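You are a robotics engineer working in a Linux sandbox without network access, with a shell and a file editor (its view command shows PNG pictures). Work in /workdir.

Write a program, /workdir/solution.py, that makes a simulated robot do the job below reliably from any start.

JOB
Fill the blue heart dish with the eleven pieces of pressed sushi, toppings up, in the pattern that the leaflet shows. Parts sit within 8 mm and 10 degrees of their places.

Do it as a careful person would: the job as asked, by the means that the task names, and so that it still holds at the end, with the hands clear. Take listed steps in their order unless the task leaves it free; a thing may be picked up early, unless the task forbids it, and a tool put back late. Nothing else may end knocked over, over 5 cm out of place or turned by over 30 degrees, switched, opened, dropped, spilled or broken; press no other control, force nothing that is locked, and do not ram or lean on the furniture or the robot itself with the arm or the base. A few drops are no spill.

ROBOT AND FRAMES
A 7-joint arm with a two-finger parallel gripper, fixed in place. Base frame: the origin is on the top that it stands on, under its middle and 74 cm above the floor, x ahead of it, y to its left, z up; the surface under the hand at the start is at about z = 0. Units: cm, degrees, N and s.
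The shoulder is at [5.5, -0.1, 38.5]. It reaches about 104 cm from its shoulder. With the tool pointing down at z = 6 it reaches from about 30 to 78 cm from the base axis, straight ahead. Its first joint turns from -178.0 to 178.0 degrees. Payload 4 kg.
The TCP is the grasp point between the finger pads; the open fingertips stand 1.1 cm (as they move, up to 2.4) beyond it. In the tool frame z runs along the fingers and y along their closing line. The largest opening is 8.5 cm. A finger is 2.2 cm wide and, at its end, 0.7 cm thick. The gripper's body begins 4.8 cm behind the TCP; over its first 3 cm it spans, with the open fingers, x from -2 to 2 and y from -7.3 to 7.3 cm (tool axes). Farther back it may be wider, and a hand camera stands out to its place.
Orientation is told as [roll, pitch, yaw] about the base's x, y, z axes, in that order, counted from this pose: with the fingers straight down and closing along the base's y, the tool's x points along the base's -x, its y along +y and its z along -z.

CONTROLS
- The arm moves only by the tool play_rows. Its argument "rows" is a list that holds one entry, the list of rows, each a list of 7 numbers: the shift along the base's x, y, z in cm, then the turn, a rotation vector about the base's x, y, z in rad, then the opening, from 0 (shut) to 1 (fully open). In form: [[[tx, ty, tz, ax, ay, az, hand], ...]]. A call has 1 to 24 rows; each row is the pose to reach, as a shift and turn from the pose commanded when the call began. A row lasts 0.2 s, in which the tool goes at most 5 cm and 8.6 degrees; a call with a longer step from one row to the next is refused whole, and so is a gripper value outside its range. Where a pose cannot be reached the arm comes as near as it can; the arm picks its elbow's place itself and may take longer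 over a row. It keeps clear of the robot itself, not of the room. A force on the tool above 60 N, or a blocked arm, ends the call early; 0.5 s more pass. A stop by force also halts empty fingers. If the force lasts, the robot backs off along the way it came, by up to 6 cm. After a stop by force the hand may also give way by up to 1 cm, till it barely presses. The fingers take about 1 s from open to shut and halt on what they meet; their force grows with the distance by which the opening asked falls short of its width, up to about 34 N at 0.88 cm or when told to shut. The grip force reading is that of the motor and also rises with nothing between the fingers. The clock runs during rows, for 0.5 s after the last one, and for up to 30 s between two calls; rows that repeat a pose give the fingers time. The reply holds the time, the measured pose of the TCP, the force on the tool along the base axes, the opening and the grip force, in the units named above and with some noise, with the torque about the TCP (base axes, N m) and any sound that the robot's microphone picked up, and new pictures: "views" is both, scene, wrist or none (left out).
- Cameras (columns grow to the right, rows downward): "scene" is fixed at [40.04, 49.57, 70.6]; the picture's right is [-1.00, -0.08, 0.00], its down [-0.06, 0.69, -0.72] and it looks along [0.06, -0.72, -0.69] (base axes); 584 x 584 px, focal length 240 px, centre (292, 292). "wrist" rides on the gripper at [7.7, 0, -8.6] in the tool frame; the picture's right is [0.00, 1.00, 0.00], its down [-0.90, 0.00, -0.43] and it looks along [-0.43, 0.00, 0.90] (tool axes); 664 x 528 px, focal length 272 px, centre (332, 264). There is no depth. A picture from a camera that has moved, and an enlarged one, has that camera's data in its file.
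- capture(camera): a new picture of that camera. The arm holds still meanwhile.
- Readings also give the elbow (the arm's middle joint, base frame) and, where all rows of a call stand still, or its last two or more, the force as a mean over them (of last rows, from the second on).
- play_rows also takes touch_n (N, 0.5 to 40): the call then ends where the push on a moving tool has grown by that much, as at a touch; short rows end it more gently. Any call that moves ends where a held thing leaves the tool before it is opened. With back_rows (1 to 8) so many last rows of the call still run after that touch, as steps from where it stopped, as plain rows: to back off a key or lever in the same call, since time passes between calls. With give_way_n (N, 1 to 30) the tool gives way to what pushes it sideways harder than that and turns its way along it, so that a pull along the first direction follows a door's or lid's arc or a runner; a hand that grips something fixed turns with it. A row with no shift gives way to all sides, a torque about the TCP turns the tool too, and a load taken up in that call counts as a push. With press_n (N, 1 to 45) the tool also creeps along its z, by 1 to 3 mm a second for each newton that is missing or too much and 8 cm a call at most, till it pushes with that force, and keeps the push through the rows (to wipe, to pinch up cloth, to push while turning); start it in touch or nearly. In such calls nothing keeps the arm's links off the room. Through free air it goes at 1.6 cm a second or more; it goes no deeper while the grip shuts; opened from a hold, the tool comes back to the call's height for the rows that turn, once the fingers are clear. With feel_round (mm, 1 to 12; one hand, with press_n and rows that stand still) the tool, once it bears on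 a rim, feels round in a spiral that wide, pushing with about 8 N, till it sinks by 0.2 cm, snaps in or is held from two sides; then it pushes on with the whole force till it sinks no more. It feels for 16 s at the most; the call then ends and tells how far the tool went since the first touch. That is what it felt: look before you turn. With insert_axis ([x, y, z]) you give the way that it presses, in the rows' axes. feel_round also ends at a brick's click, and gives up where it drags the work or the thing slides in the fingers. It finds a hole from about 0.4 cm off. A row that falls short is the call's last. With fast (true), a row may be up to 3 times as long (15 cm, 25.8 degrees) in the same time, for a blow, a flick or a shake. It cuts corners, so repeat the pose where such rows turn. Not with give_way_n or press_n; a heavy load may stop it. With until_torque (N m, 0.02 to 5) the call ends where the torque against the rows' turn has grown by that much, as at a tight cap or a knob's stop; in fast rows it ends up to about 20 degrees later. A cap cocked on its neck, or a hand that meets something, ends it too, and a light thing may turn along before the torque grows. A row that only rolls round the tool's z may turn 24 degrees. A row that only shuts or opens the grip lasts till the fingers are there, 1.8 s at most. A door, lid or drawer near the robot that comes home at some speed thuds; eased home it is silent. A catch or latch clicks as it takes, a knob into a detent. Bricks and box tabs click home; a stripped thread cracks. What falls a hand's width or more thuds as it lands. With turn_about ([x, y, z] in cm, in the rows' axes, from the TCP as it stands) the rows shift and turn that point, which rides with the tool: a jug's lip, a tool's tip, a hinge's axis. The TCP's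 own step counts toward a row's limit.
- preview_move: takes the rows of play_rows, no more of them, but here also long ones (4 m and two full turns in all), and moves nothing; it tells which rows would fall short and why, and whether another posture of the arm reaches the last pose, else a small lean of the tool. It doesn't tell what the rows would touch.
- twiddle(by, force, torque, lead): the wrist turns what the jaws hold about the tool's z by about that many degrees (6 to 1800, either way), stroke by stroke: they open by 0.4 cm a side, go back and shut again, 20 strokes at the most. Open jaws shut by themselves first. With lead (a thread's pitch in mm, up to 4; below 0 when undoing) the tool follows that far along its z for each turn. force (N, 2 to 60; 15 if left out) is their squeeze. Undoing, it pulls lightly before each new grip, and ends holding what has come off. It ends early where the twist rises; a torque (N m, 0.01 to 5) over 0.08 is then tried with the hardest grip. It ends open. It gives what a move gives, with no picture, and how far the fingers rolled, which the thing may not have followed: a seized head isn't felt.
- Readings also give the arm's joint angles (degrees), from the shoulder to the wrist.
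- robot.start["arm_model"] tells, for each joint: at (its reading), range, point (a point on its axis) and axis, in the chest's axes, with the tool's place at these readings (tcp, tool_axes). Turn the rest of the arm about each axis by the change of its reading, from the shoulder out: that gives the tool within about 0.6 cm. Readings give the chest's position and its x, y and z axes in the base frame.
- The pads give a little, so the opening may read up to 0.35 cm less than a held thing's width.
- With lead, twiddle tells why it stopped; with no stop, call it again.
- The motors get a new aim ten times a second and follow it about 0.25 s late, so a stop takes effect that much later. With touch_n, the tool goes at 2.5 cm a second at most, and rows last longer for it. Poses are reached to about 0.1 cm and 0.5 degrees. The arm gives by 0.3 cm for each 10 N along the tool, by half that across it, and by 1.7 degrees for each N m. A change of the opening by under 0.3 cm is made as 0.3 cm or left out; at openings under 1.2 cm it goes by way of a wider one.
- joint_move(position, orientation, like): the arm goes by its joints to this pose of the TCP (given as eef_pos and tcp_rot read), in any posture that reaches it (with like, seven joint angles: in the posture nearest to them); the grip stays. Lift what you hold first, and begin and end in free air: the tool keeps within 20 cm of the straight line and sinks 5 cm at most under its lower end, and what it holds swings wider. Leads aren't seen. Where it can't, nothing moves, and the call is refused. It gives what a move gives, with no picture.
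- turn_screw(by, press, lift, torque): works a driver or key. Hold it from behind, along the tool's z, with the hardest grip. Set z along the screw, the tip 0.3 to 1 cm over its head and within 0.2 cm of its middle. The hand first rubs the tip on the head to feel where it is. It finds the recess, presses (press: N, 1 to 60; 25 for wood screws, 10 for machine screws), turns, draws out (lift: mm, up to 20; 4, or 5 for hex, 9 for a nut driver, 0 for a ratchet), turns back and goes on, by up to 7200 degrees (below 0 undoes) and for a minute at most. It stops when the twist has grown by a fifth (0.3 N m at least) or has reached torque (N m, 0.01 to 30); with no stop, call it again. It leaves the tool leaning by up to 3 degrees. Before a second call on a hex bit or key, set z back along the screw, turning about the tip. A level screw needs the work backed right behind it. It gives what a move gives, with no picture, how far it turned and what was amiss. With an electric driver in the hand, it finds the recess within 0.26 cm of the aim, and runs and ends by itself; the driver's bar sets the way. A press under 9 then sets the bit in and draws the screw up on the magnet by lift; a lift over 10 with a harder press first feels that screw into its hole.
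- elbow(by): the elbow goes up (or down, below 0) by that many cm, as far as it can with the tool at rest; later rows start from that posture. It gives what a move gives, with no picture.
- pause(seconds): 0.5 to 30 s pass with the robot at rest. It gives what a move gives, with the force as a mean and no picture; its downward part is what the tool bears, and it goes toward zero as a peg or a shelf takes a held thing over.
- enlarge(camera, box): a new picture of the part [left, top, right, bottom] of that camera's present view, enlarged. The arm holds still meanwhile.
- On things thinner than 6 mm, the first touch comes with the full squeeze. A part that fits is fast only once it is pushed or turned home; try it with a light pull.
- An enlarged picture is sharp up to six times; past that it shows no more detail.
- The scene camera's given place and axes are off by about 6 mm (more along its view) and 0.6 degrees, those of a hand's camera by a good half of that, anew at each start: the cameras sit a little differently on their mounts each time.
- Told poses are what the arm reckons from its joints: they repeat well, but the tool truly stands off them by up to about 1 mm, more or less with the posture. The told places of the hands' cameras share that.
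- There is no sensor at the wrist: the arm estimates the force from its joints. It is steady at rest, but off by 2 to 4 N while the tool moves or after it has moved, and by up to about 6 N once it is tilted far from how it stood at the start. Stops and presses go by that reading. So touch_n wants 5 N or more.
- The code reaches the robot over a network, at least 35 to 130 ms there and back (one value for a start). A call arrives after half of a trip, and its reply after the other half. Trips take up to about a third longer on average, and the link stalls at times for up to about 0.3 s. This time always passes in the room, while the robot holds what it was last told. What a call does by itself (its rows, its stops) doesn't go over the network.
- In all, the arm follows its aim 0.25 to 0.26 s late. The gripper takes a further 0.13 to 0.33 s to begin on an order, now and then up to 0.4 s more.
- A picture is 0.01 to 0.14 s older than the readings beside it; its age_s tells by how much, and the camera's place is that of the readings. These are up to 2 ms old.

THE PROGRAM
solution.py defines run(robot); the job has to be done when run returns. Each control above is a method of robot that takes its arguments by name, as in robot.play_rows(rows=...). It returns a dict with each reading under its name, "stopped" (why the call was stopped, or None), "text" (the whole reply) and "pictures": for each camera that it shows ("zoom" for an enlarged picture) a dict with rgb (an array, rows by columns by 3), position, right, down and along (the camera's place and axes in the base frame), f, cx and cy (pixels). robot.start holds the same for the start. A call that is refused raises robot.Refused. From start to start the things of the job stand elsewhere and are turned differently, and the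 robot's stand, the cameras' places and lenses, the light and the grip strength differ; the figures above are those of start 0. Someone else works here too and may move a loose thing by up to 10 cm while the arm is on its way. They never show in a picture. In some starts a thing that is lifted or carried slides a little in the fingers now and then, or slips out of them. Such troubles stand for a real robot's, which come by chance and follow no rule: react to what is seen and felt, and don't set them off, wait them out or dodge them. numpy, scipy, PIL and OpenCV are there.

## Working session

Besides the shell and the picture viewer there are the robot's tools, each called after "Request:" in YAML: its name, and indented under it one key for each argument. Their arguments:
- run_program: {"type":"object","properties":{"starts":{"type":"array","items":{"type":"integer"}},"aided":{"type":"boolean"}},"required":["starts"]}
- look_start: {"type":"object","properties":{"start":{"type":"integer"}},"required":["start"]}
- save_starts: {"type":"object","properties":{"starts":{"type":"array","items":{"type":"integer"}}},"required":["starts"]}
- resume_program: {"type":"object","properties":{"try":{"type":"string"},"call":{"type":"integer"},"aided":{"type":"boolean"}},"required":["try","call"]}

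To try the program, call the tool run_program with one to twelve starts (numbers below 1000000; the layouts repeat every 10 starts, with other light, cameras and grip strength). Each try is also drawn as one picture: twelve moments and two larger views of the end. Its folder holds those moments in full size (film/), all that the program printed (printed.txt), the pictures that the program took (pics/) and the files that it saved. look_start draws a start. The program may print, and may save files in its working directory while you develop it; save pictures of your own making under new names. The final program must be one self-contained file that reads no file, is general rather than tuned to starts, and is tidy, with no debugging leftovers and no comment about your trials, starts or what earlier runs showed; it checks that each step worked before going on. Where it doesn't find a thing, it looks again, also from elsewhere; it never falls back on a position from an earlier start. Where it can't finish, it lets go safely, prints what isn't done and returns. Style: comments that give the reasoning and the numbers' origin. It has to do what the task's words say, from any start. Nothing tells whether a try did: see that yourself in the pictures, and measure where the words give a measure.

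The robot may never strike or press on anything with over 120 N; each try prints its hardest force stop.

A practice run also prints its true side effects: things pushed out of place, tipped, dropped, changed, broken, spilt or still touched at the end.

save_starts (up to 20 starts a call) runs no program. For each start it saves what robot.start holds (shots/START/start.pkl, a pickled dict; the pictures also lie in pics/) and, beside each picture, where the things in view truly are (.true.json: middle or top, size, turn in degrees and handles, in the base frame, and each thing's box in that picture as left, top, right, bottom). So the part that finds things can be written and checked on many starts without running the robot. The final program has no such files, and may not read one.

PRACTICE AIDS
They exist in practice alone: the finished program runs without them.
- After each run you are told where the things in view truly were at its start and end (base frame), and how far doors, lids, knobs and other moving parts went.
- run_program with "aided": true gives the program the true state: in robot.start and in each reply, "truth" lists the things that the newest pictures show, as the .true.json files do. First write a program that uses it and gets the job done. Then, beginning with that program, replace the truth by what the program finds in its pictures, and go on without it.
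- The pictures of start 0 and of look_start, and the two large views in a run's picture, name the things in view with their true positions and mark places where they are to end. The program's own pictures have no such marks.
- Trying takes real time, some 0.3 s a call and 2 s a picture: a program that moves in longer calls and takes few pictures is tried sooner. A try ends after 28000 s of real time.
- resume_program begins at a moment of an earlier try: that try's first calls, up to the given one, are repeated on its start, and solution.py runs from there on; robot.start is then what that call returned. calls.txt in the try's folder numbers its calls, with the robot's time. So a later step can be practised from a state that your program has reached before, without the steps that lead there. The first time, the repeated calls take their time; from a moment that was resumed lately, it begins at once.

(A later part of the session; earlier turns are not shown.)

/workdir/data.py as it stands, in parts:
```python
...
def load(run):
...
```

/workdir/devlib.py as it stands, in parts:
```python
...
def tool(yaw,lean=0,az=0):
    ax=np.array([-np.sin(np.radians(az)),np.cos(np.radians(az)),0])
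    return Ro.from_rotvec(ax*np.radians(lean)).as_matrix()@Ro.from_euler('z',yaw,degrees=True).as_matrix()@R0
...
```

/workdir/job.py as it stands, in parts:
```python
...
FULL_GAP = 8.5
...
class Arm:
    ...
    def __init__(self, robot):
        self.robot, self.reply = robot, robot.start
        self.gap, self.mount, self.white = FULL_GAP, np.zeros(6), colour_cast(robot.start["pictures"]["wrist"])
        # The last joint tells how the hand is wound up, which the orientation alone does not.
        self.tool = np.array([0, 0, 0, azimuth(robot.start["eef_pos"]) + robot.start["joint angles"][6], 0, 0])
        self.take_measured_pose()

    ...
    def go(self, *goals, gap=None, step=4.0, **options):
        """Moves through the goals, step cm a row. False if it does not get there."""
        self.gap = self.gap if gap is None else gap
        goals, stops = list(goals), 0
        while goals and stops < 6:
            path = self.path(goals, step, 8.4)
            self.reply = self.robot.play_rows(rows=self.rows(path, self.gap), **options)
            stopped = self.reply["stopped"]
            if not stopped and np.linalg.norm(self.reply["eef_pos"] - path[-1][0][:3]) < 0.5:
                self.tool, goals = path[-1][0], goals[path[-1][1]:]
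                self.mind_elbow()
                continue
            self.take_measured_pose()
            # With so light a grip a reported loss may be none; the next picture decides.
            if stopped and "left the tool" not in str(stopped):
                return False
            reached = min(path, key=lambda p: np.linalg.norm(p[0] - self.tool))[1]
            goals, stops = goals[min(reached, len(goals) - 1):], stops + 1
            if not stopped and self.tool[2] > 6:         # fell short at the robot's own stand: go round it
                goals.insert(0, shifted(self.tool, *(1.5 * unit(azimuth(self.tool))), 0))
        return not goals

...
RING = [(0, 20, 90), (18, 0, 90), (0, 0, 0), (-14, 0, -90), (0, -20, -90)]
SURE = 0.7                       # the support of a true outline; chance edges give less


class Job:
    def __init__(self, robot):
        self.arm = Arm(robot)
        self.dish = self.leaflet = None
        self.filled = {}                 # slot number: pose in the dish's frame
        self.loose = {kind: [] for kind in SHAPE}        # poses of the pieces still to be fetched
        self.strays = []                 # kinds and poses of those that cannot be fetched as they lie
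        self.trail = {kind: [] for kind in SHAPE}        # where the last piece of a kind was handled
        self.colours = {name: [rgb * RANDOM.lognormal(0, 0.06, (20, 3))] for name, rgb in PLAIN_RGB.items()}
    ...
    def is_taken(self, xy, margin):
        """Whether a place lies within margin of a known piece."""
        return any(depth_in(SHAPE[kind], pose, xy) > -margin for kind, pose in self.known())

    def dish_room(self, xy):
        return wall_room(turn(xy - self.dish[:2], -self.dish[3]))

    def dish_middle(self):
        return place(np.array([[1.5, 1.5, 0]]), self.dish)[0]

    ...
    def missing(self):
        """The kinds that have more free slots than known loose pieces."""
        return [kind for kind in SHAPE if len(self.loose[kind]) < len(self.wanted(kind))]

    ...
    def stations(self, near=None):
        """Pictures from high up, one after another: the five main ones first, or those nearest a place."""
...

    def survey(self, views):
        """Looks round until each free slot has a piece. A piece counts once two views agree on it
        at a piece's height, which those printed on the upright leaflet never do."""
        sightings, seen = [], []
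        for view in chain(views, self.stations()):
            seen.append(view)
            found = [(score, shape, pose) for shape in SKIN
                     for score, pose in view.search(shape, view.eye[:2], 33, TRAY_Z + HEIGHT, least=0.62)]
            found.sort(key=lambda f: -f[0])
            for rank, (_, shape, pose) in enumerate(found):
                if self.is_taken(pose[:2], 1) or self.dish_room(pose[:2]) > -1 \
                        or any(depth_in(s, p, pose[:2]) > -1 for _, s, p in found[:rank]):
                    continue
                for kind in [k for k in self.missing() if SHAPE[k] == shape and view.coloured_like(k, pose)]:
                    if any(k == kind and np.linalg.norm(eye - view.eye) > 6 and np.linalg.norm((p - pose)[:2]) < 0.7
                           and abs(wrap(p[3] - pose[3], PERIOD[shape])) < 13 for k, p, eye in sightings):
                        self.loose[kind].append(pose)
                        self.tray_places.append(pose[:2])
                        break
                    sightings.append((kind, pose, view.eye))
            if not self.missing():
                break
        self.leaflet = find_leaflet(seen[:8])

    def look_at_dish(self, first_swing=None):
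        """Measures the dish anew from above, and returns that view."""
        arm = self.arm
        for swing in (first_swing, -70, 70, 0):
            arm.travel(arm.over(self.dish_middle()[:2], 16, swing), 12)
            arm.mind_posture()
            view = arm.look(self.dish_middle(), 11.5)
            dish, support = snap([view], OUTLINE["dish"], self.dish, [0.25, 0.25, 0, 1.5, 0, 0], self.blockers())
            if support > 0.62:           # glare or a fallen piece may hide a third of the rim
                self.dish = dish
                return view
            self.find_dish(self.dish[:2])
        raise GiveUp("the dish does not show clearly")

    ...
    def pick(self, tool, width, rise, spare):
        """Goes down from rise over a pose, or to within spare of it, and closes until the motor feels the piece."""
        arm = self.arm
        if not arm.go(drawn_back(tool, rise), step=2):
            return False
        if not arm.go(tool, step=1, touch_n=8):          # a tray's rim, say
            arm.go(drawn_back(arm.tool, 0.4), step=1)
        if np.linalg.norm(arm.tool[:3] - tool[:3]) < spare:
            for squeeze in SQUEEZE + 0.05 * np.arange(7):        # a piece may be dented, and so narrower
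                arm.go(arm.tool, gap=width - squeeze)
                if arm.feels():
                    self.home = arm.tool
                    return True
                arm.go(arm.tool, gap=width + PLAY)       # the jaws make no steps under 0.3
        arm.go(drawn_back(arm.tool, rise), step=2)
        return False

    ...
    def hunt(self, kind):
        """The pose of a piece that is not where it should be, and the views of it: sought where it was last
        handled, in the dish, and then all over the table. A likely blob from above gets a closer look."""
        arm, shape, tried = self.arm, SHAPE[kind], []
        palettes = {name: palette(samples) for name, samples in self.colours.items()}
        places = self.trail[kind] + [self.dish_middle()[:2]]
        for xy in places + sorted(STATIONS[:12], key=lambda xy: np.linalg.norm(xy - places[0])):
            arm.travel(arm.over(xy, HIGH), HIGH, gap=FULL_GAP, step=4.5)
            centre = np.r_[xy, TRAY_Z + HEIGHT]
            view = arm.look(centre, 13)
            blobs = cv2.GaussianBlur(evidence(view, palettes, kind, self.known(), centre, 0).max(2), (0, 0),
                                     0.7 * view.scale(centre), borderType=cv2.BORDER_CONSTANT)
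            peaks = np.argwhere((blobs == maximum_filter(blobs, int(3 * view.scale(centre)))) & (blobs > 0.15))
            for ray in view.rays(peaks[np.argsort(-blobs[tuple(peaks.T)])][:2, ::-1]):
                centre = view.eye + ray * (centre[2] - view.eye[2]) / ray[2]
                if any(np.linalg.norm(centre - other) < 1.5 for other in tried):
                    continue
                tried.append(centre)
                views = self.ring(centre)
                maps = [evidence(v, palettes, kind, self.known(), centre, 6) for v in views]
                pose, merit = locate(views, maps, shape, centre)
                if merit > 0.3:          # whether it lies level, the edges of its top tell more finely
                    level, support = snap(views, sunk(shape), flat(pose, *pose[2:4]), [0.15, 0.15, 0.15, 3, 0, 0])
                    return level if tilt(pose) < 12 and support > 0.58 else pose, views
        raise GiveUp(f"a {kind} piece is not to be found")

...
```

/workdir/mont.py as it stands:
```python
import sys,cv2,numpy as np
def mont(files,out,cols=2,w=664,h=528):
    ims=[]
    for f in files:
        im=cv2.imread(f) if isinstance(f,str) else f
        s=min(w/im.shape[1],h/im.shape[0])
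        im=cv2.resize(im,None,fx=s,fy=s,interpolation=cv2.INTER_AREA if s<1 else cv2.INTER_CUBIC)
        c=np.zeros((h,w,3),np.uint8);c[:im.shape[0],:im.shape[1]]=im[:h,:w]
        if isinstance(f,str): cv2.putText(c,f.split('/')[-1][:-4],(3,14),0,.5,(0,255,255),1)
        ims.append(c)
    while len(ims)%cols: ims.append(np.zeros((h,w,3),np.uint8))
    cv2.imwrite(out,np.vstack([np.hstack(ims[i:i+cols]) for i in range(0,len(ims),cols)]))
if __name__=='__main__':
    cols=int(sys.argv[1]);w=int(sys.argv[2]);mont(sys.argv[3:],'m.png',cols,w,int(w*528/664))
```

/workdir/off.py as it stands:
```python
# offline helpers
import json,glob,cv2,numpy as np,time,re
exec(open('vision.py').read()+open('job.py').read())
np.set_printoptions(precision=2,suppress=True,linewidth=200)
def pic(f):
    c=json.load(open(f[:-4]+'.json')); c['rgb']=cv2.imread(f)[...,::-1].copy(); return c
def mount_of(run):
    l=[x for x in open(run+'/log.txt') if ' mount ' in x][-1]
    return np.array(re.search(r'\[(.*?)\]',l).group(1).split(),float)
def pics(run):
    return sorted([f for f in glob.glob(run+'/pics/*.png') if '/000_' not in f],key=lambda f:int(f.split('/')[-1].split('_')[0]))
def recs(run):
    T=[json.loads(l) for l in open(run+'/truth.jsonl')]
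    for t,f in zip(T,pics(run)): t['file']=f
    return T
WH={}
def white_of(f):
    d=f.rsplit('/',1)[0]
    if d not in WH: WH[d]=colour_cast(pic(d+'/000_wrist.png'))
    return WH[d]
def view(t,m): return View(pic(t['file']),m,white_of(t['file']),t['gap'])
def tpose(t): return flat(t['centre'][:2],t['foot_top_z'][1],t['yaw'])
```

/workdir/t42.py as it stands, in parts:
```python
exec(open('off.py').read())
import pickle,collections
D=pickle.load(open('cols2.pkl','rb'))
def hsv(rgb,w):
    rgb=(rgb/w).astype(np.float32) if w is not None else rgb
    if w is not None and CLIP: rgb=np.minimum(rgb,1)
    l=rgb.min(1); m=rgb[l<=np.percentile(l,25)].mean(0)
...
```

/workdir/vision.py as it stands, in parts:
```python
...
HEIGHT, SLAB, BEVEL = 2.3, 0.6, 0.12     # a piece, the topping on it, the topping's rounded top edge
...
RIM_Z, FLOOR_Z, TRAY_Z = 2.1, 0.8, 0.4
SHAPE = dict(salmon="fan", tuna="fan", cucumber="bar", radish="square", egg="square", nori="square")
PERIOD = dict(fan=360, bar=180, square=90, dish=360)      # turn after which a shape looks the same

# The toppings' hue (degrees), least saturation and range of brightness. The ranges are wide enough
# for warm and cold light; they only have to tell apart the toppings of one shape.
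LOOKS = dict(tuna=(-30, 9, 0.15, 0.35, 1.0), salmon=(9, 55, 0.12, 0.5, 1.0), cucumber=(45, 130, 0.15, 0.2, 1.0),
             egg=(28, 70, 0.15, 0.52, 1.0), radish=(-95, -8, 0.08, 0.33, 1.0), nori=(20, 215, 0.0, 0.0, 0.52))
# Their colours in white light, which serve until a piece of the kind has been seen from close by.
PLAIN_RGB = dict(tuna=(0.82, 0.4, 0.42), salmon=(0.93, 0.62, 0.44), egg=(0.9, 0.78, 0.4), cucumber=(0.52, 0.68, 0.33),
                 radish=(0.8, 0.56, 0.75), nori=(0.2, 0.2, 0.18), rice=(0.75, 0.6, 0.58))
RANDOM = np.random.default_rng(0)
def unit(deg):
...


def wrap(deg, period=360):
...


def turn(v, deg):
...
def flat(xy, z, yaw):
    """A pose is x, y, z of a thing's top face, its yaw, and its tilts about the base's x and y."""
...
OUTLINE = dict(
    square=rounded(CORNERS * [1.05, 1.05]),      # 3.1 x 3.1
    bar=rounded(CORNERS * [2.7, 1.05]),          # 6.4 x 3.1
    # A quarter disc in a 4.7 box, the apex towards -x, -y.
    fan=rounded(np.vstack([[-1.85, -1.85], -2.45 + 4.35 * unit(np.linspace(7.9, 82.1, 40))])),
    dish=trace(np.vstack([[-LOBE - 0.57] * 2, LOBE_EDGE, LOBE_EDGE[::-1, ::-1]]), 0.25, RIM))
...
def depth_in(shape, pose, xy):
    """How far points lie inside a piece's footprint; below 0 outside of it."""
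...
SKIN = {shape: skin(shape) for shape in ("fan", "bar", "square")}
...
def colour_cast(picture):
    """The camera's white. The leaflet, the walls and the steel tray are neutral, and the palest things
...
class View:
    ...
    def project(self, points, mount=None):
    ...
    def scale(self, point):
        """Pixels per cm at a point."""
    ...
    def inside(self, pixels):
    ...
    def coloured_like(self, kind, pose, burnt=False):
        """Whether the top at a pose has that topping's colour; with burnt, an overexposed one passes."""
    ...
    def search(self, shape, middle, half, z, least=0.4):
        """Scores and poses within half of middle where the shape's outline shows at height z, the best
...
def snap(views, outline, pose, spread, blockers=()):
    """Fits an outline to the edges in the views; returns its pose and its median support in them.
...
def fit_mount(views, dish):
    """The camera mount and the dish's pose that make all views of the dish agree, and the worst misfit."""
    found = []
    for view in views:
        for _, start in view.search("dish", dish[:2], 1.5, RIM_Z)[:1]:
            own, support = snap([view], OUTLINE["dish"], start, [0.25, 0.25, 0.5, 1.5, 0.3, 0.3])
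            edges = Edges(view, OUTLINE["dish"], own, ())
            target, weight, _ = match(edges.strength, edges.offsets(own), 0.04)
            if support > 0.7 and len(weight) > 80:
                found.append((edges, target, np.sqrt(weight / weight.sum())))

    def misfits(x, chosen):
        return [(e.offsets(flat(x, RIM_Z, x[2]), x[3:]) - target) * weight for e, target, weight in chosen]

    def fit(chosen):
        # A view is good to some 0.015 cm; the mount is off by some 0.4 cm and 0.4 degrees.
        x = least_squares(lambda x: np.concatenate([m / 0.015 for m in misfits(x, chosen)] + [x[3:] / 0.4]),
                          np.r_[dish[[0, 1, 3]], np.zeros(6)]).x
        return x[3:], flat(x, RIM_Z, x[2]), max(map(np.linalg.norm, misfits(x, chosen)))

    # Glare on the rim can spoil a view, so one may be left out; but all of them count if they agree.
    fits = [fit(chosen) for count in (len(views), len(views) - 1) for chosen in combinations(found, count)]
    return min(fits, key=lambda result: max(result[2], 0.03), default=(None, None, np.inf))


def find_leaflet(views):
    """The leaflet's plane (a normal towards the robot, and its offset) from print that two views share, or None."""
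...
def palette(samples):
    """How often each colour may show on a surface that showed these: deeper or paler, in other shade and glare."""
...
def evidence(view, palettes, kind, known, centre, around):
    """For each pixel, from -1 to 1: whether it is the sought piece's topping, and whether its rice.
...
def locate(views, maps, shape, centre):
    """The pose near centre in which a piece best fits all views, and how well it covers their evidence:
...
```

```bash
cd /workdir && cat > t45.py <<'EOF'
exec(open('off.py').read())
import pickle
D=pickle.load(open('cand.pkl','rb'))
L=dict(tuna=(-30, 4, 0.25, 0.35, 1.0), salmon=(4, 68, 0.06, 0.5, 1.0), cucumber=(55, 120, 0.15, 0.2, 1.0),
             egg=(35, 75, 0.12, 0.52, 1.0), radish=(-90, -25, 0.08, 0.33, 1.0), nori=(20, 215, 0.0, 0.0, 0.52))
def like(kind,h):
    hue,s,v=h; low,high,least,darkest,brightest=L[kind]
    f=(hue-low)%360<=high-low or (kind=='nori' and s<0.08)
    return darkest<=v<=brightest and f and s>=least
for R,truth,dish,out in D:
    tr=list(truth.values()); n=len({o[0] for o in out}); res=[]
    for kind in SHAPE:
        C=sorted([o for o in out if o[2]==SHAPE[kind] and like(kind,o[5])],key=lambda o:-o[3]); used=set(); cl=[]
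        for i,o in enumerate(C):
            if i in used: continue
            m=[j for j,c in enumerate(C) if j not in used and np.linalg.norm(c[4][:2]-o[4][:2])<.7 and abs(wrap(c[4][3]-o[4][3],PERIOD[SHAPE[kind]]))<13]
            used|=set(m); sc=[C[j][3] for j in m]
            d,k=min((np.linalg.norm(p[:2]-o[4][:2]),k) for k,p in tr)
            if np.linalg.norm(o[4][:2]-dish['centre'][:2])<9: continue
            if d<.6 and k==kind: tag='T'
            elif d<4: continue
            else: tag='F'
            cl.append((tag,sum(s-.3 for s in sc),sc,o))
        t=[c for c in cl if c[0]=='T']; f=max([c for c in cl if c[0]=='F'],key=lambda c:c[1],default=None)
        t=sorted(t,key=lambda c:-c[1])[:1 if kind=='nori' else 2]
        res.append('%s T%s F%s'%(kind[:3],'/'.join('%.1f'%c[1] for c in t),'%.1f@%s'%(f[1],f[3][4][:2].round().astype(int)) if f and f[1]>.4 else '-'))
    print(R[9:],n,' | '.join(res))
EOF
python3 t45.py
```

```text
start345 8 sal T2.7/2.5 F0.6@[ 27 -13] | tun T1.7/1.6 F- | cuc T2.7/1.4 F0.7@[ 50 -18] | rad T2.2/2.1 F0.6@[ 51 -17] | egg T2.3/2.1 F- | nor T1.6 F0.4@[ 41 -28]
start321 5 sal T1.7/1.2 F- | tun T1.0/0.9 F- | cuc T1.4/1.1 F0.4@[ 61 -35] | rad T1.4/1.1 F- | egg T1.7/1.1 F- | nor T0.9 F-
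start311 12 sal T4.2/1.3 F0.7@[ 21 -15] | tun T2.7/1.9 F0.5@[ 44 -30] | cuc T3.5/2.4 F0.5@[ 45 -26] | rad T3.6/2.5 F0.8@[ 53 -15] | egg T3.6/2.5 F0.5@[ 53 -21] | nor T2.0 F0.5@[ 45 -26]
start200 12 sal T1.9/1.2 F0.7@[ 11 -12] | tun T2.4/1.1 F- | cuc T3.5/0.6 F0.5@[ 50 -47] | rad T1.5/0.7 F- | egg T3.9/1.8 F- | nor T3.0 F0.6@[  7 -12]
start355 8 sal T3.2/2.6 F0.5@[ 63 -37] | tun T1.7/1.4 F0.4@[ 68 -38] | cuc T2.6/1.7 F0.6@[ 53 -16] | rad T2.5/1.9 F0.8@[ 51 -17] | egg T2.4/2.3 F- | nor T1.7 F0.4@[ 41 -28]
start340 8 sal T2.3/2.0 F0.4@[ 55 -45] | tun T2.1/1.0 F- | cuc T2.0/1.7 F0.5@[ 42 -28] | rad T2.4/1.1 F- | egg T2.9/1.6 F- | nor T1.4 F-
start337 10 sal T3.4/2.8 F0.7@[ 49 -27] | tun T1.8/1.7 F0.5@[ 51 -24] | cuc T3.3/1.4 F0.7@[ 53 -19] | rad T2.3/1.8 F1.1@[ 51 -18] | egg T3.1/1.8 F0.6@[ 68 -18] | nor T2.2 F0.4@[ 71 -14]
start333 10 sal T3.9/2.8 F0.7@[ 58 -16] | tun T2.8/1.1 F- | cuc T2.9/2.7 F1.0@[ 54 -16] | rad T3.4/2.0 F0.8@[ 54 -14] | egg T3.7/2.2 F- | nor T1.9 F0.6@[ 10 -11]
start329 8 sal T3.1/2.4 F0.5@[ 64 -38] | tun T1.7/1.4 F- | cuc T2.6/1.6 F0.8@[ 50 -20] | rad T2.4/2.0 F0.6@[ 51 -18] | egg T2.4/2.1 F- | nor T1.7 F0.4@[ 41 -29]
start314 7 sal T3.3/2.2 F0.5@[ 63 -37] | tun T1.3/1.1 F0.4@[ 68 -38] | cuc T2.5/1.1 F0.6@[ 50 -19] | rad T2.1/2.0 F0.7@[ 51 -17] | egg T1.9/1.8 F0.4@[62 -9] | nor T1.4 F-
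start310 9 sal T2.4/2.1 F0.5@[ 55 -45] | tun T2.2/1.1 F- | cuc T2.5/1.7 F0.8@[ 42 -28] | rad T2.5/1.7 F0.5@[ 43 -27] | egg T3.0/2.3 F- | nor T2.0 F0.4@[ 32 -38]
start159 8 sal T2.7/1.9 F0.5@[ 64 -39] | tun T1.5/1.4 F- | cuc T2.5/1.4 F0.8@[ 51 -20] | rad T2.3/1.9 F0.6@[ 51 -18] | egg T2.3/2.0 F- | nor T1.6 F-
start158 10 sal T3.8/1.8 F0.5@[ 48 -30] | tun T2.6/1.0 F- | cuc T2.4/2.2 F1.0@[ 54 -18] | rad T3.1/1.5 F0.8@[ 55 -16] | egg T3.6/1.8 F- | nor T1.3 F-
start155 9 sal T2.9/1.7 F0.5@[ 43 -31] | tun T2.4/1.0 F0.4@[ 68 -39] | cuc T2.6/2.1 F0.7@[ 50 -19] | rad T3.2/1.4 F0.5@[ 51 -17] | egg T3.3/1.6 F- | nor T1.3 F-
start152 8 sal T2.9/1.9 F0.5@[ 68 -36] | tun T1.6/1.5 F- | cuc T2.6/1.5 F0.6@[ 53 -18] | rad T2.4/1.9 F0.8@[ 53 -16] | egg T2.3/2.3 F- | nor T1.6 F-
start136 8 sal T3.1/2.1 F0.5@[ 66 -35] | tun T1.7/1.4 F- | cuc T2.5/1.2 F0.9@[ 52 -17] | rad T2.4/1.9 F0.8@[ 52 -15] | egg T2.4/2.1 F- | nor T1.6 F-
start131 6 sal T2.4/1.7 F- | tun T1.1/0.9 F0.4@[ 53 -25] | cuc T1.9/1.4 F0.5@[ 53 -17] | rad T1.8/1.3 F0.6@[ 53 -15] | egg T1.8/1.6 F- | nor T1.0 F0.5@[ 45 -26]
start147 5 sal T1.9/1.1 F0.4@[ 52 -19] | tun T1.1/0.8 F0.4@[ 49 -25] | cuc T1.3/1.2 F0.5@[ 57 -37] | rad T1.5/1.1 F- | egg T1.8/1.1 F- | nor T0.9 F-
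start144 9 sal T4.0/1.9 F0.5@[ 43 -31] | tun T2.6/1.1 F0.5@[ 46 -28] | cuc T2.9/2.1 F0.7@[ 50 -19] | rad T3.5/1.5 F0.5@[ 51 -17] | egg T3.9/1.6 F- | nor T1.3 F0.4@[ 41 -29]
start139 8 sal T3.4/1.8 F0.5@[ 43 -30] | tun T1.7/1.3 F0.5@[ 47 -28] | cuc T2.3/1.7 F0.5@[ 51 -20] | rad T2.5/1.9 F0.7@[ 51 -18] | egg T2.4/2.1 F- | nor T1.7 F-
start138 7 sal T2.6/1.8 F0.5@[ 70 -36] | tun T1.7/1.6 F- | cuc T2.2/1.6 F0.7@[ 54 -18] | rad T1.9/1.5 F0.8@[ 55 -16] | egg T2.3/1.8 F- | nor T1.9 F-
start137 5 sal T1.7/1.2 F- | tun T1.1/0.9 F- | cuc T1.5/1.2 F0.5@[ 58 -39] | rad T1.5/1.2 F- | egg T1.7/1.1 F- | nor T1.0 F0.5@[ 42 -29]
start135 9 sal T3.1/1.8 F0.5@[ 43 -31] | tun T2.5/1.0 F0.4@[ 68 -38] | cuc T2.6/2.1 F0.5@[ 50 -19] | rad T3.3/1.5 F0.5@[ 51 -17] | egg T3.3/1.7 F- | nor T1.4 F-
start134 7 sal T3.1/2.0 F0.5@[ 64 -38] | tun T1.3/1.1 F0.4@[ 49 -26] | cuc T2.4/1.4 F0.5@[ 57 -38] | rad T1.8/1.7 F0.7@[ 51 -17] | egg T2.3/2.0 F- | nor T1.5 F-
start133 10 sal T4.1/2.0 F0.7@[ 58 -16] | tun T2.7/1.0 F0.4@[ 64 -14] | cuc T2.6/2.5 F0.9@[ 54 -17] | rad T3.3/1.7 F0.8@[ 55 -15] | egg T3.5/2.1 F- | nor T1.9 F-
start132 9 sal T3.7/1.6 F0.6@[ 46 -30] | tun T2.7/1.0 F- | cuc T2.7/2.1 F0.6@[ 53 -18] | rad T3.4/1.6 F0.5@[ 53 -16] | egg T3.6/1.7 F- | nor T1.2 F-
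start130 8 sal T2.7/1.5 F0.7@[ 45 -29] | tun T2.2/1.0 F0.5@[ 59 -46] | cuc T1.8/1.8 F0.6@[ 42 -28] | rad T2.5/1.2 F- | egg T3.1/1.6 F- | nor T1.4 F-
start3 5 sal T1.9/1.6 F- | tun T1.1/0.9 F- | cuc T1.3/1.2 F0.4@[ 56 -38] | rad T1.3/1.1 F- | egg T1.8/1.0 F- | nor T0.9 F-
start125 5 sal T1.8/1.0 F0.5@[ 42 -29] | tun T1.1/1.0 F- | cuc T1.6/1.2 F0.5@[ 57 -38] | rad T1.5/1.1 F- | egg T1.8/1.1 F- | nor T1.0 F-
start122 7 sal T2.6/2.0 F0.6@[ 46 -30] | tun T1.5/1.1 F- | cuc T2.6/1.2 F0.7@[ 52 -18] | rad T2.0/2.0 F0.8@[ 53 -16] | egg T2.3/2.3 F- | nor T1.8 F0.5@[ 56 -40]
start10 8 sal T3.1 F0.5@[ 63 -40] | tun T2.2/1.1 F- | cuc T2.1/1.8 F0.5@[ 42 -28] | rad T2.5 F- | egg T2.5/1.7 F- | nor T F-
start6 5 sal T1.8/1.3 F- | tun T1.1/0.9 F- | cuc T1.5/1.1 F0.5@[ 59 -36] | rad T1.3/1.1 F- | egg T1.7/1.1 F- | nor T0.9 F0.5@[ 42 -27]
```

```bash
cd /workdir && cat > t46.py <<'EOF'
exec(open('off.py').read())
R='runs/052_start311'; T=recs(R); mount=mount_of(R)
colours = {name: [rgb * RANDOM.lognormal(0, 0.06, (20, 3))] for name, rgb in PLAIN_RGB.items()}
palettes = {name: palette(samples) for name, samples in colours.items()}
truth={}
for t in T:
    for x in t['truth'] or []:
        if x['name'].split()[0] in SHAPE and 'sushi' in x['name']: truth[tuple(np.round(x['centre'][:2]))]=(x['name'].split()[0],tpose(x))
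tgt=[p for k,p in truth.values() if k=='salmon' and p[0]>40][0]; known=[(k,p) for k,p in truth.values() if p is not tgt]
print(tgt); V=[]
for t in T:
    if t['tag']!='hunt': continue
    v=view(t,mount); px=v.project(tgt[:3])
    if not v.inside(px): continue
    c=np.r_[v.eye[:2],2.7]; e=evidence(v,palettes,'salmon',known,c,0)
    blobs=cv2.GaussianBlur(e.max(2),(0,0),.7*v.scale(c),borderType=cv2.BORDER_CONSTANT)
    print(t['file'],blobs[int(px[1]),int(px[0])],blobs.max(),v.search('fan',tgt[:2],1,2.7,0)[0][0],snap([v],OUTLINE['fan'],tgt,[.15,.15,.25,3,0,0])[1]); V.append(v)
maps=[evidence(v,palettes,'salmon',known,tgt[:3],6) for v in V]
print(locate(V,maps,'fan',tgt[:3]))
EOF
python3 t46.py
```

```text
[  57.3    5.2    2.7 -126.     0.     0. ]
runs/052_start311/pics/083_zoom.png 0.36849287 0.49502343 0.5374918 0.6686749127572771
runs/052_start311/pics/085_zoom.png -0.6083785 -0.21924518 0.7031664 0.6095738737832076
(array([  57.17,    5.46,    2.81, -125.22,   -5.01,   -3.58]), np.float64(0.4524464964984856))
```

```bash
cd /workdir && python3 - <<'EOF'
v=open('vision.py').read()
v=v.replace('''# The toppings' hue (degrees), least saturation and range of brightness. The ranges are wide enough
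# for warm and cold light; they only have to tell apart the toppings of one shape.
LOOKS = dict(tuna=(-30, 9, 0.15, 0.35, 1.0), salmon=(9, 55, 0.12, 0.5, 1.0), cucumber=(45, 130, 0.15, 0.2, 1.0),
             egg=(28, 70, 0.15, 0.52, 1.0), radish=(-95, -8, 0.08, 0.33, 1.0), nori=(20, 215, 0.0, 0.0, 0.52))''',
'''# The toppings' hue (degrees), least saturation and range of brightness. The ranges are wide, as the sun
# bleaches the pale toppings and turns salmon yellow; they only have to tell apart those of one shape.
LOOKS = dict(tuna=(-30, 5, 0.2, 0.35, 1.0), salmon=(5, 68, 0.06, 0.5, 1.0), cucumber=(50, 130, 0.15, 0.2, 1.0),
             egg=(33, 75, 0.12, 0.52, 1.0), radish=(-95, -20, 0.08, 0.33, 1.0), nori=(20, 215, 0.0, 0.0, 0.52))''')
open('vision.py','w').write(v)
j=open('job.py').read()
a=j.index('    def survey(self, views):'); b=j.index('    def look_at_dish(')
j=j[:a]+'''    def before_leaflet(self, point):
        """How far a point lies in front of the leaflet's plane."""
        return np.inf if self.leaflet is None else point @ self.leaflet[0] - self.leaflet[1]

    def gather(self, views, least, votes):
        """Goes through views until each free slot has a piece, and returns those it took. A piece counts
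        once that many views agree on it at a piece's height, which things further up or down do not."""
        sightings, seen = [], []
        for view in takewhile(lambda _: self.missing(), views):
            seen.append(view)
            found = [(score, shape, pose) for shape in SKIN
                     for score, pose in view.search(shape, view.eye[:2], 33, TRAY_Z + HEIGHT, least)]
            found.sort(key=lambda f: -f[0])
            for rank, (_, shape, pose) in enumerate(found):
                if self.is_taken(pose[:2], 1) or self.dish_room(pose[:2]) > -1 or self.before_leaflet(pose[:3]) < 3 \\
                        or any(depth_in(s, p, pose[:2]) > -1 for _, s, p in found[:rank]):
                    continue
                for kind in [k for k in self.missing() if SHAPE[k] == shape and view.coloured_like(k, pose)]:
                    if votes <= 1 + sum(np.linalg.norm(eye - view.eye) > 6 and np.linalg.norm((p - pose)[:2]) < 0.7
                                        and abs(wrap(p[3] - pose[3], PERIOD[shape])) < 13
                                        for k, p, eye in sightings if k == kind):
                        self.loose[kind].append(pose)
                        self.tray_places.append(pose[:2])
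                        break
                    sightings.append((kind, pose, view.eye))
        return seen

    def survey(self, views):
        """Looks round for the pieces. A bleached one shows only part of its outline against the steel
        tray, so what is still missing after that may be fainter, if more views agree on it."""
        seen = self.gather(chain(views, self.stations()), 0.62, 2)
        self.leaflet = find_leaflet(seen[:8])
        for least, votes in ((0.5, 3), (0.38, 4)):
            self.gather(seen, least, votes)

'''+j[b:]
# do not fetch one more view once nothing is missing
j=j.replace('''        for view in takewhile(lambda _: self.missing(), views):
''','''        for view in views:
''').replace('''                    sightings.append((kind, pose, view.eye))
        return seen
''','''                    sightings.append((kind, pose, view.eye))
            if not self.missing():
                break
        return seen
''')
open('job.py','w').write(j)
EOF
cat > t47.py <<'EOF'
exec(open('off.py').read())
import sys
Arm=lambda r:None
for R in sys.argv[1:]:
    T=recs(R); mount=mount_of(R); j=Job(None)
    T=T[:next((i for i,t in enumerate(T) if t['tag'] in('close_in','hunt')),len(T))]
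    d=[x for t in T for x in t['truth'] if x['name']=='heart dish'][-1]
    o=np.array(d['centre'][:2])-7.68*unit(d['yaw']+90); u=d['yaw']+45; j.dish=flat(o+turn([4.95,4.95],u),2.1,u)
    tr=[(x['name'].split()[0],tpose(x)) for t in T for x in t['truth'] if x['name'].split()[0] in SHAPE and 'sushi' in x['name']]
    V=[view(t,mount) for t in T if t['tag']=='stations']
    def show(tag):
        print(R[5:],tag,'missing',[k for k in SHAPE if len(j.loose[k])<2-(k=='nori')],'false',[(k,p[:2].round().tolist()) for k in SHAPE for p in j.loose[k] if min(np.linalg.norm(q[:2]-p[:2])+9*(kk!=k) for kk,q in tr)>.7],flush=True)
    t0=time.time(); seen=j.gather(V,.62,2); show('%d/%d views'%(len(seen),len(V))); j.leaflet=find_leaflet(seen[:8])
    if j.leaflet: print('   nearest true piece to the leaflet %.1f'%min(j.before_leaflet(p[:3]) for k,p in tr))
    j.missing=lambda:list(SHAPE)
    for least,votes in((.5,3),(.38,4)): j.gather(V,least,votes); show((least,votes,int(time.time()-t0)))
EOF
(OMP_NUM_THREADS=1 python3 t47.py runs/052_start311 runs/051_start337 runs/036_start133 > o1.txt &  OMP_NUM_THREADS=1 python3 t47.py runs/052_start200 runs/051_start200 runs/046_start158 > o2.txt; wait); cat o1.txt o2.txt
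```

```text
052_start311 22/22 views missing ['salmon'] false []
   nearest true piece to the leaflet 8.0
052_start311 (0.5, 3, 125) missing [] false [('salmon', [21.0, -15.0])]
052_start311 (0.38, 4, 185) missing [] false [('salmon', [21.0, -15.0])]
051_start337 9/10 views missing [] false []
   nearest true piece to the leaflet 8.2
051_start337 (0.5, 3, 45) missing [] false []
051_start337 (0.38, 4, 71) missing [] false []
036_start133 10/10 views missing [] false []
   nearest true piece to the leaflet 7.9
036_start133 (0.5, 3, 54) missing [] false []
036_start133 (0.38, 4, 81) missing [] false []
052_start200 21/21 views missing ['radish'] false []
   nearest true piece to the leaflet 8.1
052_start200 (0.5, 3, 120) missing ['radish'] false []
052_start200 (0.38, 4, 179) missing [] false [('salmon', [43.0, -8.0])]
051_start200 21/21 views missing ['radish'] false []
   nearest true piece to the leaflet 8.4
051_start200 (0.5, 3, 104) missing ['radish'] false []
051_start200 (0.38, 4, 159) missing [] false [('salmon', [43.0, -8.0])]
046_start158 10/10 views missing [] false []
   nearest true piece to the leaflet 8.9
046_start158 (0.5, 3, 51) missing [] false []
046_start158 (0.38, 4, 78) missing [] false []
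```

```bash
cd /workdir && python3 - <<'EOF'
j=open('job.py').read()
a=j.index('    def before_leaflet(self, point):'); b=j.index('    def look_at_dish(')
j=j[:a]+'''    def sightings(self, view, least):
        """The missing pieces that a view seems to show on the trays, with an outline's score of at least that."""
        found = [(score, shape, pose) for shape in SKIN
                 for score, pose in view.search(shape, view.eye[:2], 33, TRAY_Z + HEIGHT, least)]
        found.sort(key=lambda f: -f[0])
        return [Sighting(kind, pose, score, view.eye) for rank, (score, shape, pose) in enumerate(found)
                for kind in self.missing() if SHAPE[kind] == shape and view.coloured_like(kind, pose)
                and self.dish_room(pose[:2]) < -1 and all(depth_in(s, p, pose[:2]) < -1 for _, s, p in found[:rank])]

    def note(self, sighting):
        if sighting.kind in self.missing() and not self.is_taken(sighting.pose[:2], 1):
            self.loose[sighting.kind].append(sighting.pose)
            self.tray_places.append(sighting.pose[:2])

    def survey(self, views):
        """Looks round until each free slot has a piece. A piece counts once two views agree on it
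        at a piece's height, which those printed on the upright leaflet never do."""
        clear, seen = [], []
        for view in chain(views, self.stations()):
            seen.append(view)
            for sighting in self.sightings(view, 0.62):
                if any(agree(sighting, other) for other in clear):
                    self.note(sighting)
                clear.append(sighting)
            if not self.missing():
                break
        self.leaflet = find_leaflet(seen[:8])
        # A sunlit piece on the steel tray shows only part of its outline. So does a tray's corner, or print at
        # the leaflet's foot; but the piece does so in more views. Mere chance scores 0.3.
        faint = [s for view in seen if self.missing() for s in self.sightings(view, 0.38)
                 if self.leaflet is None or s.pose[:3] @ self.leaflet[0] > self.leaflet[1] + 3]
        votes = np.array([sum(other.score - 0.3 for other in faint if agree(s, other)) for s in faint])
        for k in np.argsort(-votes)[:(votes > 0.5).sum()]:
            self.note(faint[k])

'''+j[b:]
j=j.replace('''SURE = 0.7                       # the support of a true outline; chance edges give less

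''','''SURE = 0.7                       # the support of a true outline; chance edges give less

Sighting = namedtuple("Sighting", "kind pose score eye")


def agree(a, b):
    """Whether two sightings show the same piece from two places."""
    return a.kind == b.kind and np.linalg.norm(a.eye - b.eye) > 6 and np.linalg.norm(a.pose[:2] - b.pose[:2]) < 0.7 \\
        and abs(wrap(a.pose[3] - b.pose[3], PERIOD[SHAPE[a.kind]])) < 13

''')
open('job.py','w').write(j)
EOF
cat > t47.py <<'EOF'
exec(open('off.py').read())
import sys
Arm=lambda r:None
for R in sys.argv[1:]:
    T=recs(R); mount=mount_of(R); j=Job(None)
    T=T[:next((i for i,t in enumerate(T) if t['tag'] in('close_in','hunt')),len(T))]
    d=[x for t in T for x in t['truth'] if x['name']=='heart dish'][-1]
    o=np.array(d['centre'][:2])-7.68*unit(d['yaw']+90); u=d['yaw']+45; j.dish=flat(o+turn([4.95,4.95],u),2.1,u)
    tr=[(x['name'].split()[0],tpose(x)) for t in T for x in t['truth'] if x['name'].split()[0] in SHAPE and 'sushi' in x['name']]
    V=[view(t,mount) for t in T if t['tag']=='stations']; j.stations=lambda:[]
    err=lambda k,p:min(np.linalg.norm(q[:2]-p[:2])+9*(kk!=k) for kk,q in tr)
    t0=time.time(); j.survey(V)
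    print(R[5:],len(V),'missing',j.missing(),'err %.2f'%max(err(k,p) for k in SHAPE for p in j.loose[k]),int(time.time()-t0),flush=True)
    j.missing=lambda:list(SHAPE)
    faint=[s for v in V for s in j.sightings(v,.38) if j.leaflet is None or s.pose[:3] @ j.leaflet[0] > j.leaflet[1] + 3]
    votes=np.array([sum(o.score-.3 for o in faint if agree(s,o)) for s in faint]); done=[]
    for k in np.argsort(-votes):
        s=faint[k]
        if votes[k]>.3 and all(np.linalg.norm(s.pose[:2]-p[:2])>1 or kk!=s.kind for kk,p in done):
            done.append((s.kind,s.pose))
            if votes[k]<2: print('    %s %s %.2f s%.2f err %.2f'%(s.kind,s.pose[:2].round(),votes[k],s.score,err(s.kind,s.pose)))
EOF
(OMP_NUM_THREADS=1 python3 t47.py runs/052_start311 runs/051_start337 runs/036_start133 > o1.txt &  OMP_NUM_THREADS=1 python3 t47.py runs/052_start200 runs/051_start200 > o2.txt; wait); cat o1.txt o2.txt
```

```text
052_start311 22 missing [] err 0.32 135
    salmon [57.  5.] 1.51 s0.43 err 0.12
    salmon [ 21. -15.] 0.94 s0.54 err 7.58
    salmon [ 20. -16.] 0.62 s0.44 err 6.72
    salmon [ 21. -14.] 0.49 s0.51 err 7.57
    salmon [ 14. -10.] 0.41 s0.50 err 6.16
051_start337 10 missing [] err 0.49 28
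    radish [ 25. -26.] 1.83 s0.73 err 0.18
    radish [64. 12.] 1.57 s0.56 err 0.17
    tuna [54. 24.] 1.44 s0.68 err 0.27
    egg [ 19. -22.] 1.20 s0.88 err 0.09
    tuna [ 19. -35.] 1.16 s0.88 err 0.09
    cucumber [  8. -26.] 0.60 s0.88 err 0.06
036_start133 10 missing [] err 0.21 28
    cucumber [  8. -25.] 1.77 s0.87 err 0.31
    salmon [56.  4.] 1.74 s0.53 err 0.12
    egg [45. 17.] 1.61 s0.77 err 0.16
    nori [59. 18.] 1.53 s0.62 err 0.19
    radish [64. 11.] 1.38 s0.58 err 0.14
    tuna [54. 23.] 0.53 s0.77 err 0.31
052_start200 21 missing [] err 0.65 129
    cucumber [  1. -31.] 1.19 s0.87 err 0.22
    radish [58.  4.] 0.71 s0.40 err 0.65
    salmon [ 11. -12.] 0.48 s0.47 err 11.61
    salmon [43. -7.] 0.44 s0.40 err 9.78
051_start200 21 missing [] err 0.46 120
    cucumber [  1. -32.] 1.19 s0.87 err 0.14
    radish [58.  4.] 0.58 s0.41 err 0.46
    salmon [ 11. -12.] 0.46 s0.48 err 11.62
    salmon [43. -8.] 0.36 s0.41 err 10.00
```

```bash
cd /workdir && python3 t42.py | sed -n '/^wb/,$p' | grep -A0 'rej'; cut -c1-170 runs/052_start321/log.txt | head -40
```

```text
      rej {'345': 2, '200': 24, '337': 11, '119': 2} conf {('119', 'tuna'): 2}
--
      rej {} conf {}
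--
      rej {} conf {}
--
      rej {'200': 6, '337': 3} conf {}
--
      rej {'200': 10, '337': 5, '137': 1} conf {}
--
      rej {} conf {}
 12.0 #8 find_dish [ 34.29   1.97   2.1  267.  ] 4 [0.7  0.94]
 27.4 #18   elbow [-50.  46. -61. 131.  65.  44.  32.] -> [-15.  28.  -8. 133.  11.  19.  88.]
 27.4 #19 mount [-0.2   0.07  0.08  0.05 -0.09 -0.14] [ 34.23   2.1    2.1  267.56   0.     0.  ] 0.016 [0.85 0.95 0.9  0.91 0.94]
 42.5 #21 survey {'salmon': [[13.6, -16.1, 2.7], [57.1, 5.3, 2.7]], 'tuna': [[19.2, -34.1, 2.7], [53.7, 23.7, 2.7]], 'cucumber': [[8.2, -25.1, 2.7], [51.7, 11.9, 2.7]], '
 49.9 #24 spot salmon d [ 0.17 -0.04 -0.01] q0.73 err [ 0.    0.07 -0.01  0.32] tilt 0
 51.7 #26 spot salmon d [-0.02 -0.    0.  ] q0.85 err [-0.01  0.06 -0.01  0.5 ] tilt 0
 51.7 #26 close_in 0 [ 57.29   5.26   2.69 234.5 ] [  0.03 135.     0.     1.6    0.  ]
 57.8 #31 pick True [57.14  6.11  3.28  9.5   0.    0.  ] gap 4.40 -> 4.44 0.5 N
 61.8 #34 in_hand  [-0.07 -0.02  0.27  0.09 -0.67] q [0.78 0.82 0.8 ] err [ 0.02  0.03  0.12 -0.35] tilt 1
 61.8 #35 dish_under_hand  [-0.01 -0.06  0.01] q0.76
 64.8 #38 in_hand  [-0.    0.06 -0.01  0.06 -0.27] q [0.8  0.83 0.8 ] err [ 0.02  0.08  0.15 -0.37] tilt 1
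 64.8 #39 dish_under_hand  [-0.   -0.    0.06] q0.72
 69.5 #44 inspect q 90 80 NEW 0 [-0.14  0.09 -0.43] err [-0.03  0.02 -0.   -0.91] tilt 0
 69.5 #44 fill  last q0.86
 72.6 #47 spot salmon d [-0.08  0.1   0.14] q0.79 err [-0.1   0.1   0.14  0.33] tilt 0
 74.3 #49 spot salmon d [ 0.05 -0.08  0.01] q0.84 err [-0.05  0.02  0.15  0.16] tilt 0
 74.3 #49 close_in 1 [ 13.55 -16.08   2.85 311.16] [ 10.02 -45.    16.     1.47   0.  ]
 80.3 #54 pick True [ 12.67 -16.41   3.49 -93.84  16.     0.  ] gap 4.40 -> 4.32 6.0 N
 80.9 #55   STOP stopped in row 1: the held thing left the tool; the commanded pose is  [12.71, -16.41, 3.86] 4.56 0.1
 87.6 #60 in_hand LOST [ 0.04  0.03 -0.22  1.41  0.02] q [0.3  0.3  0.29] 
 89.0 #62 fill NOTE failure 1 last q0.90
103.1 #74 NOTE locate [37.75 17.15  2.7 ] merit -0.59 tilt 90 egg su [46.0, 16.9, 1.6] err [-6.3   0.35  1.41] tilt 0
127.8 #84 NOTE locate [41.67 21.04  2.7 ] merit -0.62 tilt 90 egg su [46.0, 16.9, 1.6] err [-3.07  3.58  2.18] tilt 0
147.7 #88   elbow [  -4.  -23.   74.  127.   25.   62. -128.] -> [ -22.   -9.   69.  127.   10.   57. -108.]
156.5 #93   elbow [ 45. -24.  74. 127.  26.  63. -34.] -> [ 45. -24.  74. 127.  26.  62. -34.]
162.8 #96   elbow [ 68. -51.  75. 116.  49.  85.  34.] -> [ 73. -14. 120. 116.  14.  58.  80.]
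166.8 #99   elbow [ 93.  16. 112. 127. -18.  60. 124.] -> [116.   6. 126. 127.  -6.  57. 108.]
166.8 #100 NOTE locate [ 15.57 -10.98   2.7 ] merit 0.46 tilt 2 salmon [13.6, -16.1, 1.6] err [ 0.08 -0.08  0.06] tilt 0
166.8 #100 hunt NOTE salmon [ 13.64 -16.16   2.8  -47.75  -0.96  -2.11] tilt 2 ['0.58']
200.9 #108 NOTE relay pick True [ 12.74 -16.56   3.21 -92.73  15.     2.15] gap 4.40 -> 4.49 1.3 N
203.2 #110 NOTE set_down [  10.39  -20.88    3.71 -106.67   15.      2.15]
211.6 #116 relay NOTE done salmon True
222.4 #118   joint_move [155. -27. 147. 141.  42.  22. -71.] -> [  1.  24.  -6. 140.   8.  16. -39.]
240.1 #131 NOTE locate [ 10.35 -22.39   2.7 ] merit 0.81 tilt 1 salmon [11.4, -20.7, 1.6] err [ 0.02 -0.04  0.05] tilt 0
240.1 #131 hunt NOTE salmon [ 11.39 -20.71   2.76 -63.25   0.     0.  ] tilt 0 ['0.66']
240.1 #131 measure_neighbours NOTE ['err [ 0.03 -0.04  0.1   0.06] tilt 0'] ['0.62']
261.5 #138 spot salmon d [-0.04  0.04  0.11] q0.73 err [-0.06  0.04  0.17 -0.55] tilt 0
263.5 #140 spot salmon d [-0.05 -0.11  0.07] q0.66 err [-0.1  -0.08  0.25 -1.63] tilt 0
263.5 #140 close_in 1 [ 11.3  -20.78   2.95 -64.63] [  4.17 -45.     8.     1.6    0.  ]
269.7 #145 pick True [  10.42  -20.67    3.52 -109.63    8.      0.  ] gap 4.40 -> 4.44 0.5 N
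```

```bash
cd /workdir && grep -n -i "left the tool\|stopped" runs/047_start205/calls.txt | cut -c1-220 | head; sed -n '1,3p' runs/047_start205/calls.txt | cut -c1-200; grep -c . runs/047_start205/calls.txt; grep -h "STOP" runs/05[12]_*/log.txt runs/046*/log.txt | cut -c1-150 | head -40
```

```text
1 1.3 s play_rows
2 1.4 s capture
3 4.2 s play_rows
414
104.0 #59   STOP stopped in row 1: the held thing left the tool; the commanded pose is  [15.92, -14.86, 4.36] 4.49 0.0
116.9 #63   STOP stopped in row 1: the held thing left the tool; the commanded pose is  [13.27, -16.3, 3.45] 4.39 0.1
144.5 #87   STOP stopped in row 1: the held thing left the tool; the commanded pose is  [18.22, -33.8, 3.74] 4.45 0.0
170.7 #114   STOP stopped in row 1: the held thing left the tool; the commanded pose is  [52.82, 23.33, 3.84] 4.45 0.6
121.6 #72   STOP stopped in row 1: the held thing left the tool; the commanded pose is  [12.11, -16.91, 3.39] 5.2 1.2
150.5 #99   STOP stopped in row 1: the held thing left the tool; the commanded pose is  [18.67, -33.92, 3.98] 4.48 0.7
 82.0 #46   STOP stopped in row 1: the held thing left the tool; the commanded pose is  [55.22, 1.6, 4.06] 4.49 0.4
125.9 #90   STOP stopped in row 1: the held thing left the tool; the commanded pose is  [10.56, -41.3, 3.57] 4.39 0.4
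101.3 #57   STOP stopped in row 1: the held thing left the tool; the commanded pose is  [15.2, -16.0, 3.46] 4.39 0.2
101.8 #58   STOP stopped in row 1: the held thing left the tool; the commanded pose is  [15.21, -16.0, 3.46] 4.44 0.8
155.6 #109   STOP stopped in row 1: the held thing left the tool; the commanded pose is  [19.62, -33.57, 3.65] 4.39 0.1
758.4 #483   STOP stopped in row 1: the held thing left the tool; the commanded pose is  [58.54, 4.47, 3.93] 3.04 0.0
 80.9 #55   STOP stopped in row 1: the held thing left the tool; the commanded pose is  [12.71, -16.41, 3.86] 4.56 0.1
294.2 #169   STOP stopped in row 1: the held thing left the tool; the commanded pose is  [19.02, -33.3, 3.95] 4.39 0.4
 69.0 #34   STOP stopped in row 1: the held thing left the tool; the commanded pose is  [56.32, 5.31, 3.35] 4.4 0.4
145.4 #112   STOP stopped in row 1: the held thing left the tool; the commanded pose is  [19.73, -33.32, 3.52] 4.4 0.2
185.2 #101   STOP stopped in row 1: the held thing left the tool; the commanded pose is  [58.87, 4.04, 4.09] 4.48 0.6
405.3 #246   STOP stopped in row 4: the force on the tool changed by as much as was aske [62.42, 7.97, 4.66] 6.27 0.1
253.6 #158   STOP stopped in row 1: the held thing left the tool; the commanded pose is  [19.6, -33.57, 3.63] 4.4 0.1
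235.1 #155   STOP stopped in row 1: the held thing left the tool; the commanded pose is  [18.69, -34.15, 3.69] 4.43 0.0
576.2 #347   STOP stopped in row 1: the held thing left the tool; the commanded pose is  [58.82, 11.58, 3.64] 3.19 0.1
```

```bash
cd /workdir && python3 - <<'EOF'
j=open('job.py').read()
j=j.replace('''        self.gap, self.mount, self.white = FULL_GAP, np.zeros(6), colour_cast(robot.start["pictures"]["wrist"])
''','''        self.gap, self.mount, self.white = FULL_GAP, np.zeros(6), colour_cast(robot.start["pictures"]["wrist"])
        self.lost_at = []                # where a loss was last reported, if at all since the last pick
''')
j=j.replace('''            if stopped and "left the tool" not in str(stopped):
                return False
''','''            if "left the tool" in str(stopped):
                self.lost_at = [self.tool[:2]]
            elif stopped:
                return False
''')
j=j.replace('''                    self.home = arm.tool
                    return True
''','''                    self.home, arm.lost_at = arm.tool, []
                    return True
''')
j=j.replace('''        places = self.trail[kind] + [self.dish_middle()[:2]]
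''','''        places, arm.lost_at = arm.lost_at + self.trail[kind] + [self.dish_middle()[:2]], []
''')
open('job.py','w').write(j)
EOF
python3 - <<'EOF'
exec(open('/workdir/off.py').read())
F=pics('runs/047_start205'); print(' '.join('%s:%d'%(f.split('/')[-1][:3],json.load(open(f[:-4]+'.json'))['position'][2]) for f in F))
EOF
```

```text
002:40 004:40 007:40 009:36 011:36 014:23 016:25 020:23 023:40 025:40 028:40 030:40 033:40 037:40 041:22 043:15 053:16 054:16 057:13 058:13 062:16 064:24 067:20 070:13 080:14 081:14 084:10 085:10 089:14 091:24 094:23 097:16 100:23 102:40 105:40 107:40 110:40 112:40 114:40 125:24 128:40 130:40 132:40 135:40 137:40 139:40 158:24 161:40 163:40 165:40 167:40 169:40 172:40 183:24 185:40 187:40 189:40 191:40 194:40 196:40 214:24 216:40 218:40 221:40 223:40 225:40 228:40 233:24 238:23 240:16 249:16 250:16 253:14 254:14 257:16 259:24 262:23 265:16 277:16 278:16 281:14 282:14 285:16 288:24 291:22 293:15 301:16 302:16 305:12 306:12 310:16 312:24 315:23 317:16 325:16 326:16 329:13 330:13 334:16 336:24 339:23 341:16 349:16 350:16 354:14 355:14 358:16 360:24 363:23 365:16 373:16 374:16 378:14 379:14 382:16 384:24 387:23 389:16 397:16 398:16 401:14 402:14 406:16 408:24 411:23 413:16 421:16 422:16 425:14 426:14 429:16 431:24 435:23 437:16 445:16 446:16 449:14 450:14 453:16 455:24
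```

```bash
cd /workdir && python3 mont.py 4 330 $(for n in 094 097 100 102 107 125 135 158 167 183 191 214 223 233 238 240; do ls runs/047_start205/pics/${n}_*.png; done); sed -n 92,103p runs/047_start205/calls.txt
```

```text
92 121.4 s enlarge
93 124.5 s play_rows
94 124.6 s enlarge
95 127.2 s play_rows
96 127.2 s enlarge
97 138.2 s preview_move
98 143.5 s play_rows
99 144.9 s play_rows
100 146.6 s play_rows
101 148.8 s play_rows
102 149.6 s play_rows
103 151.1 s play_rows
```

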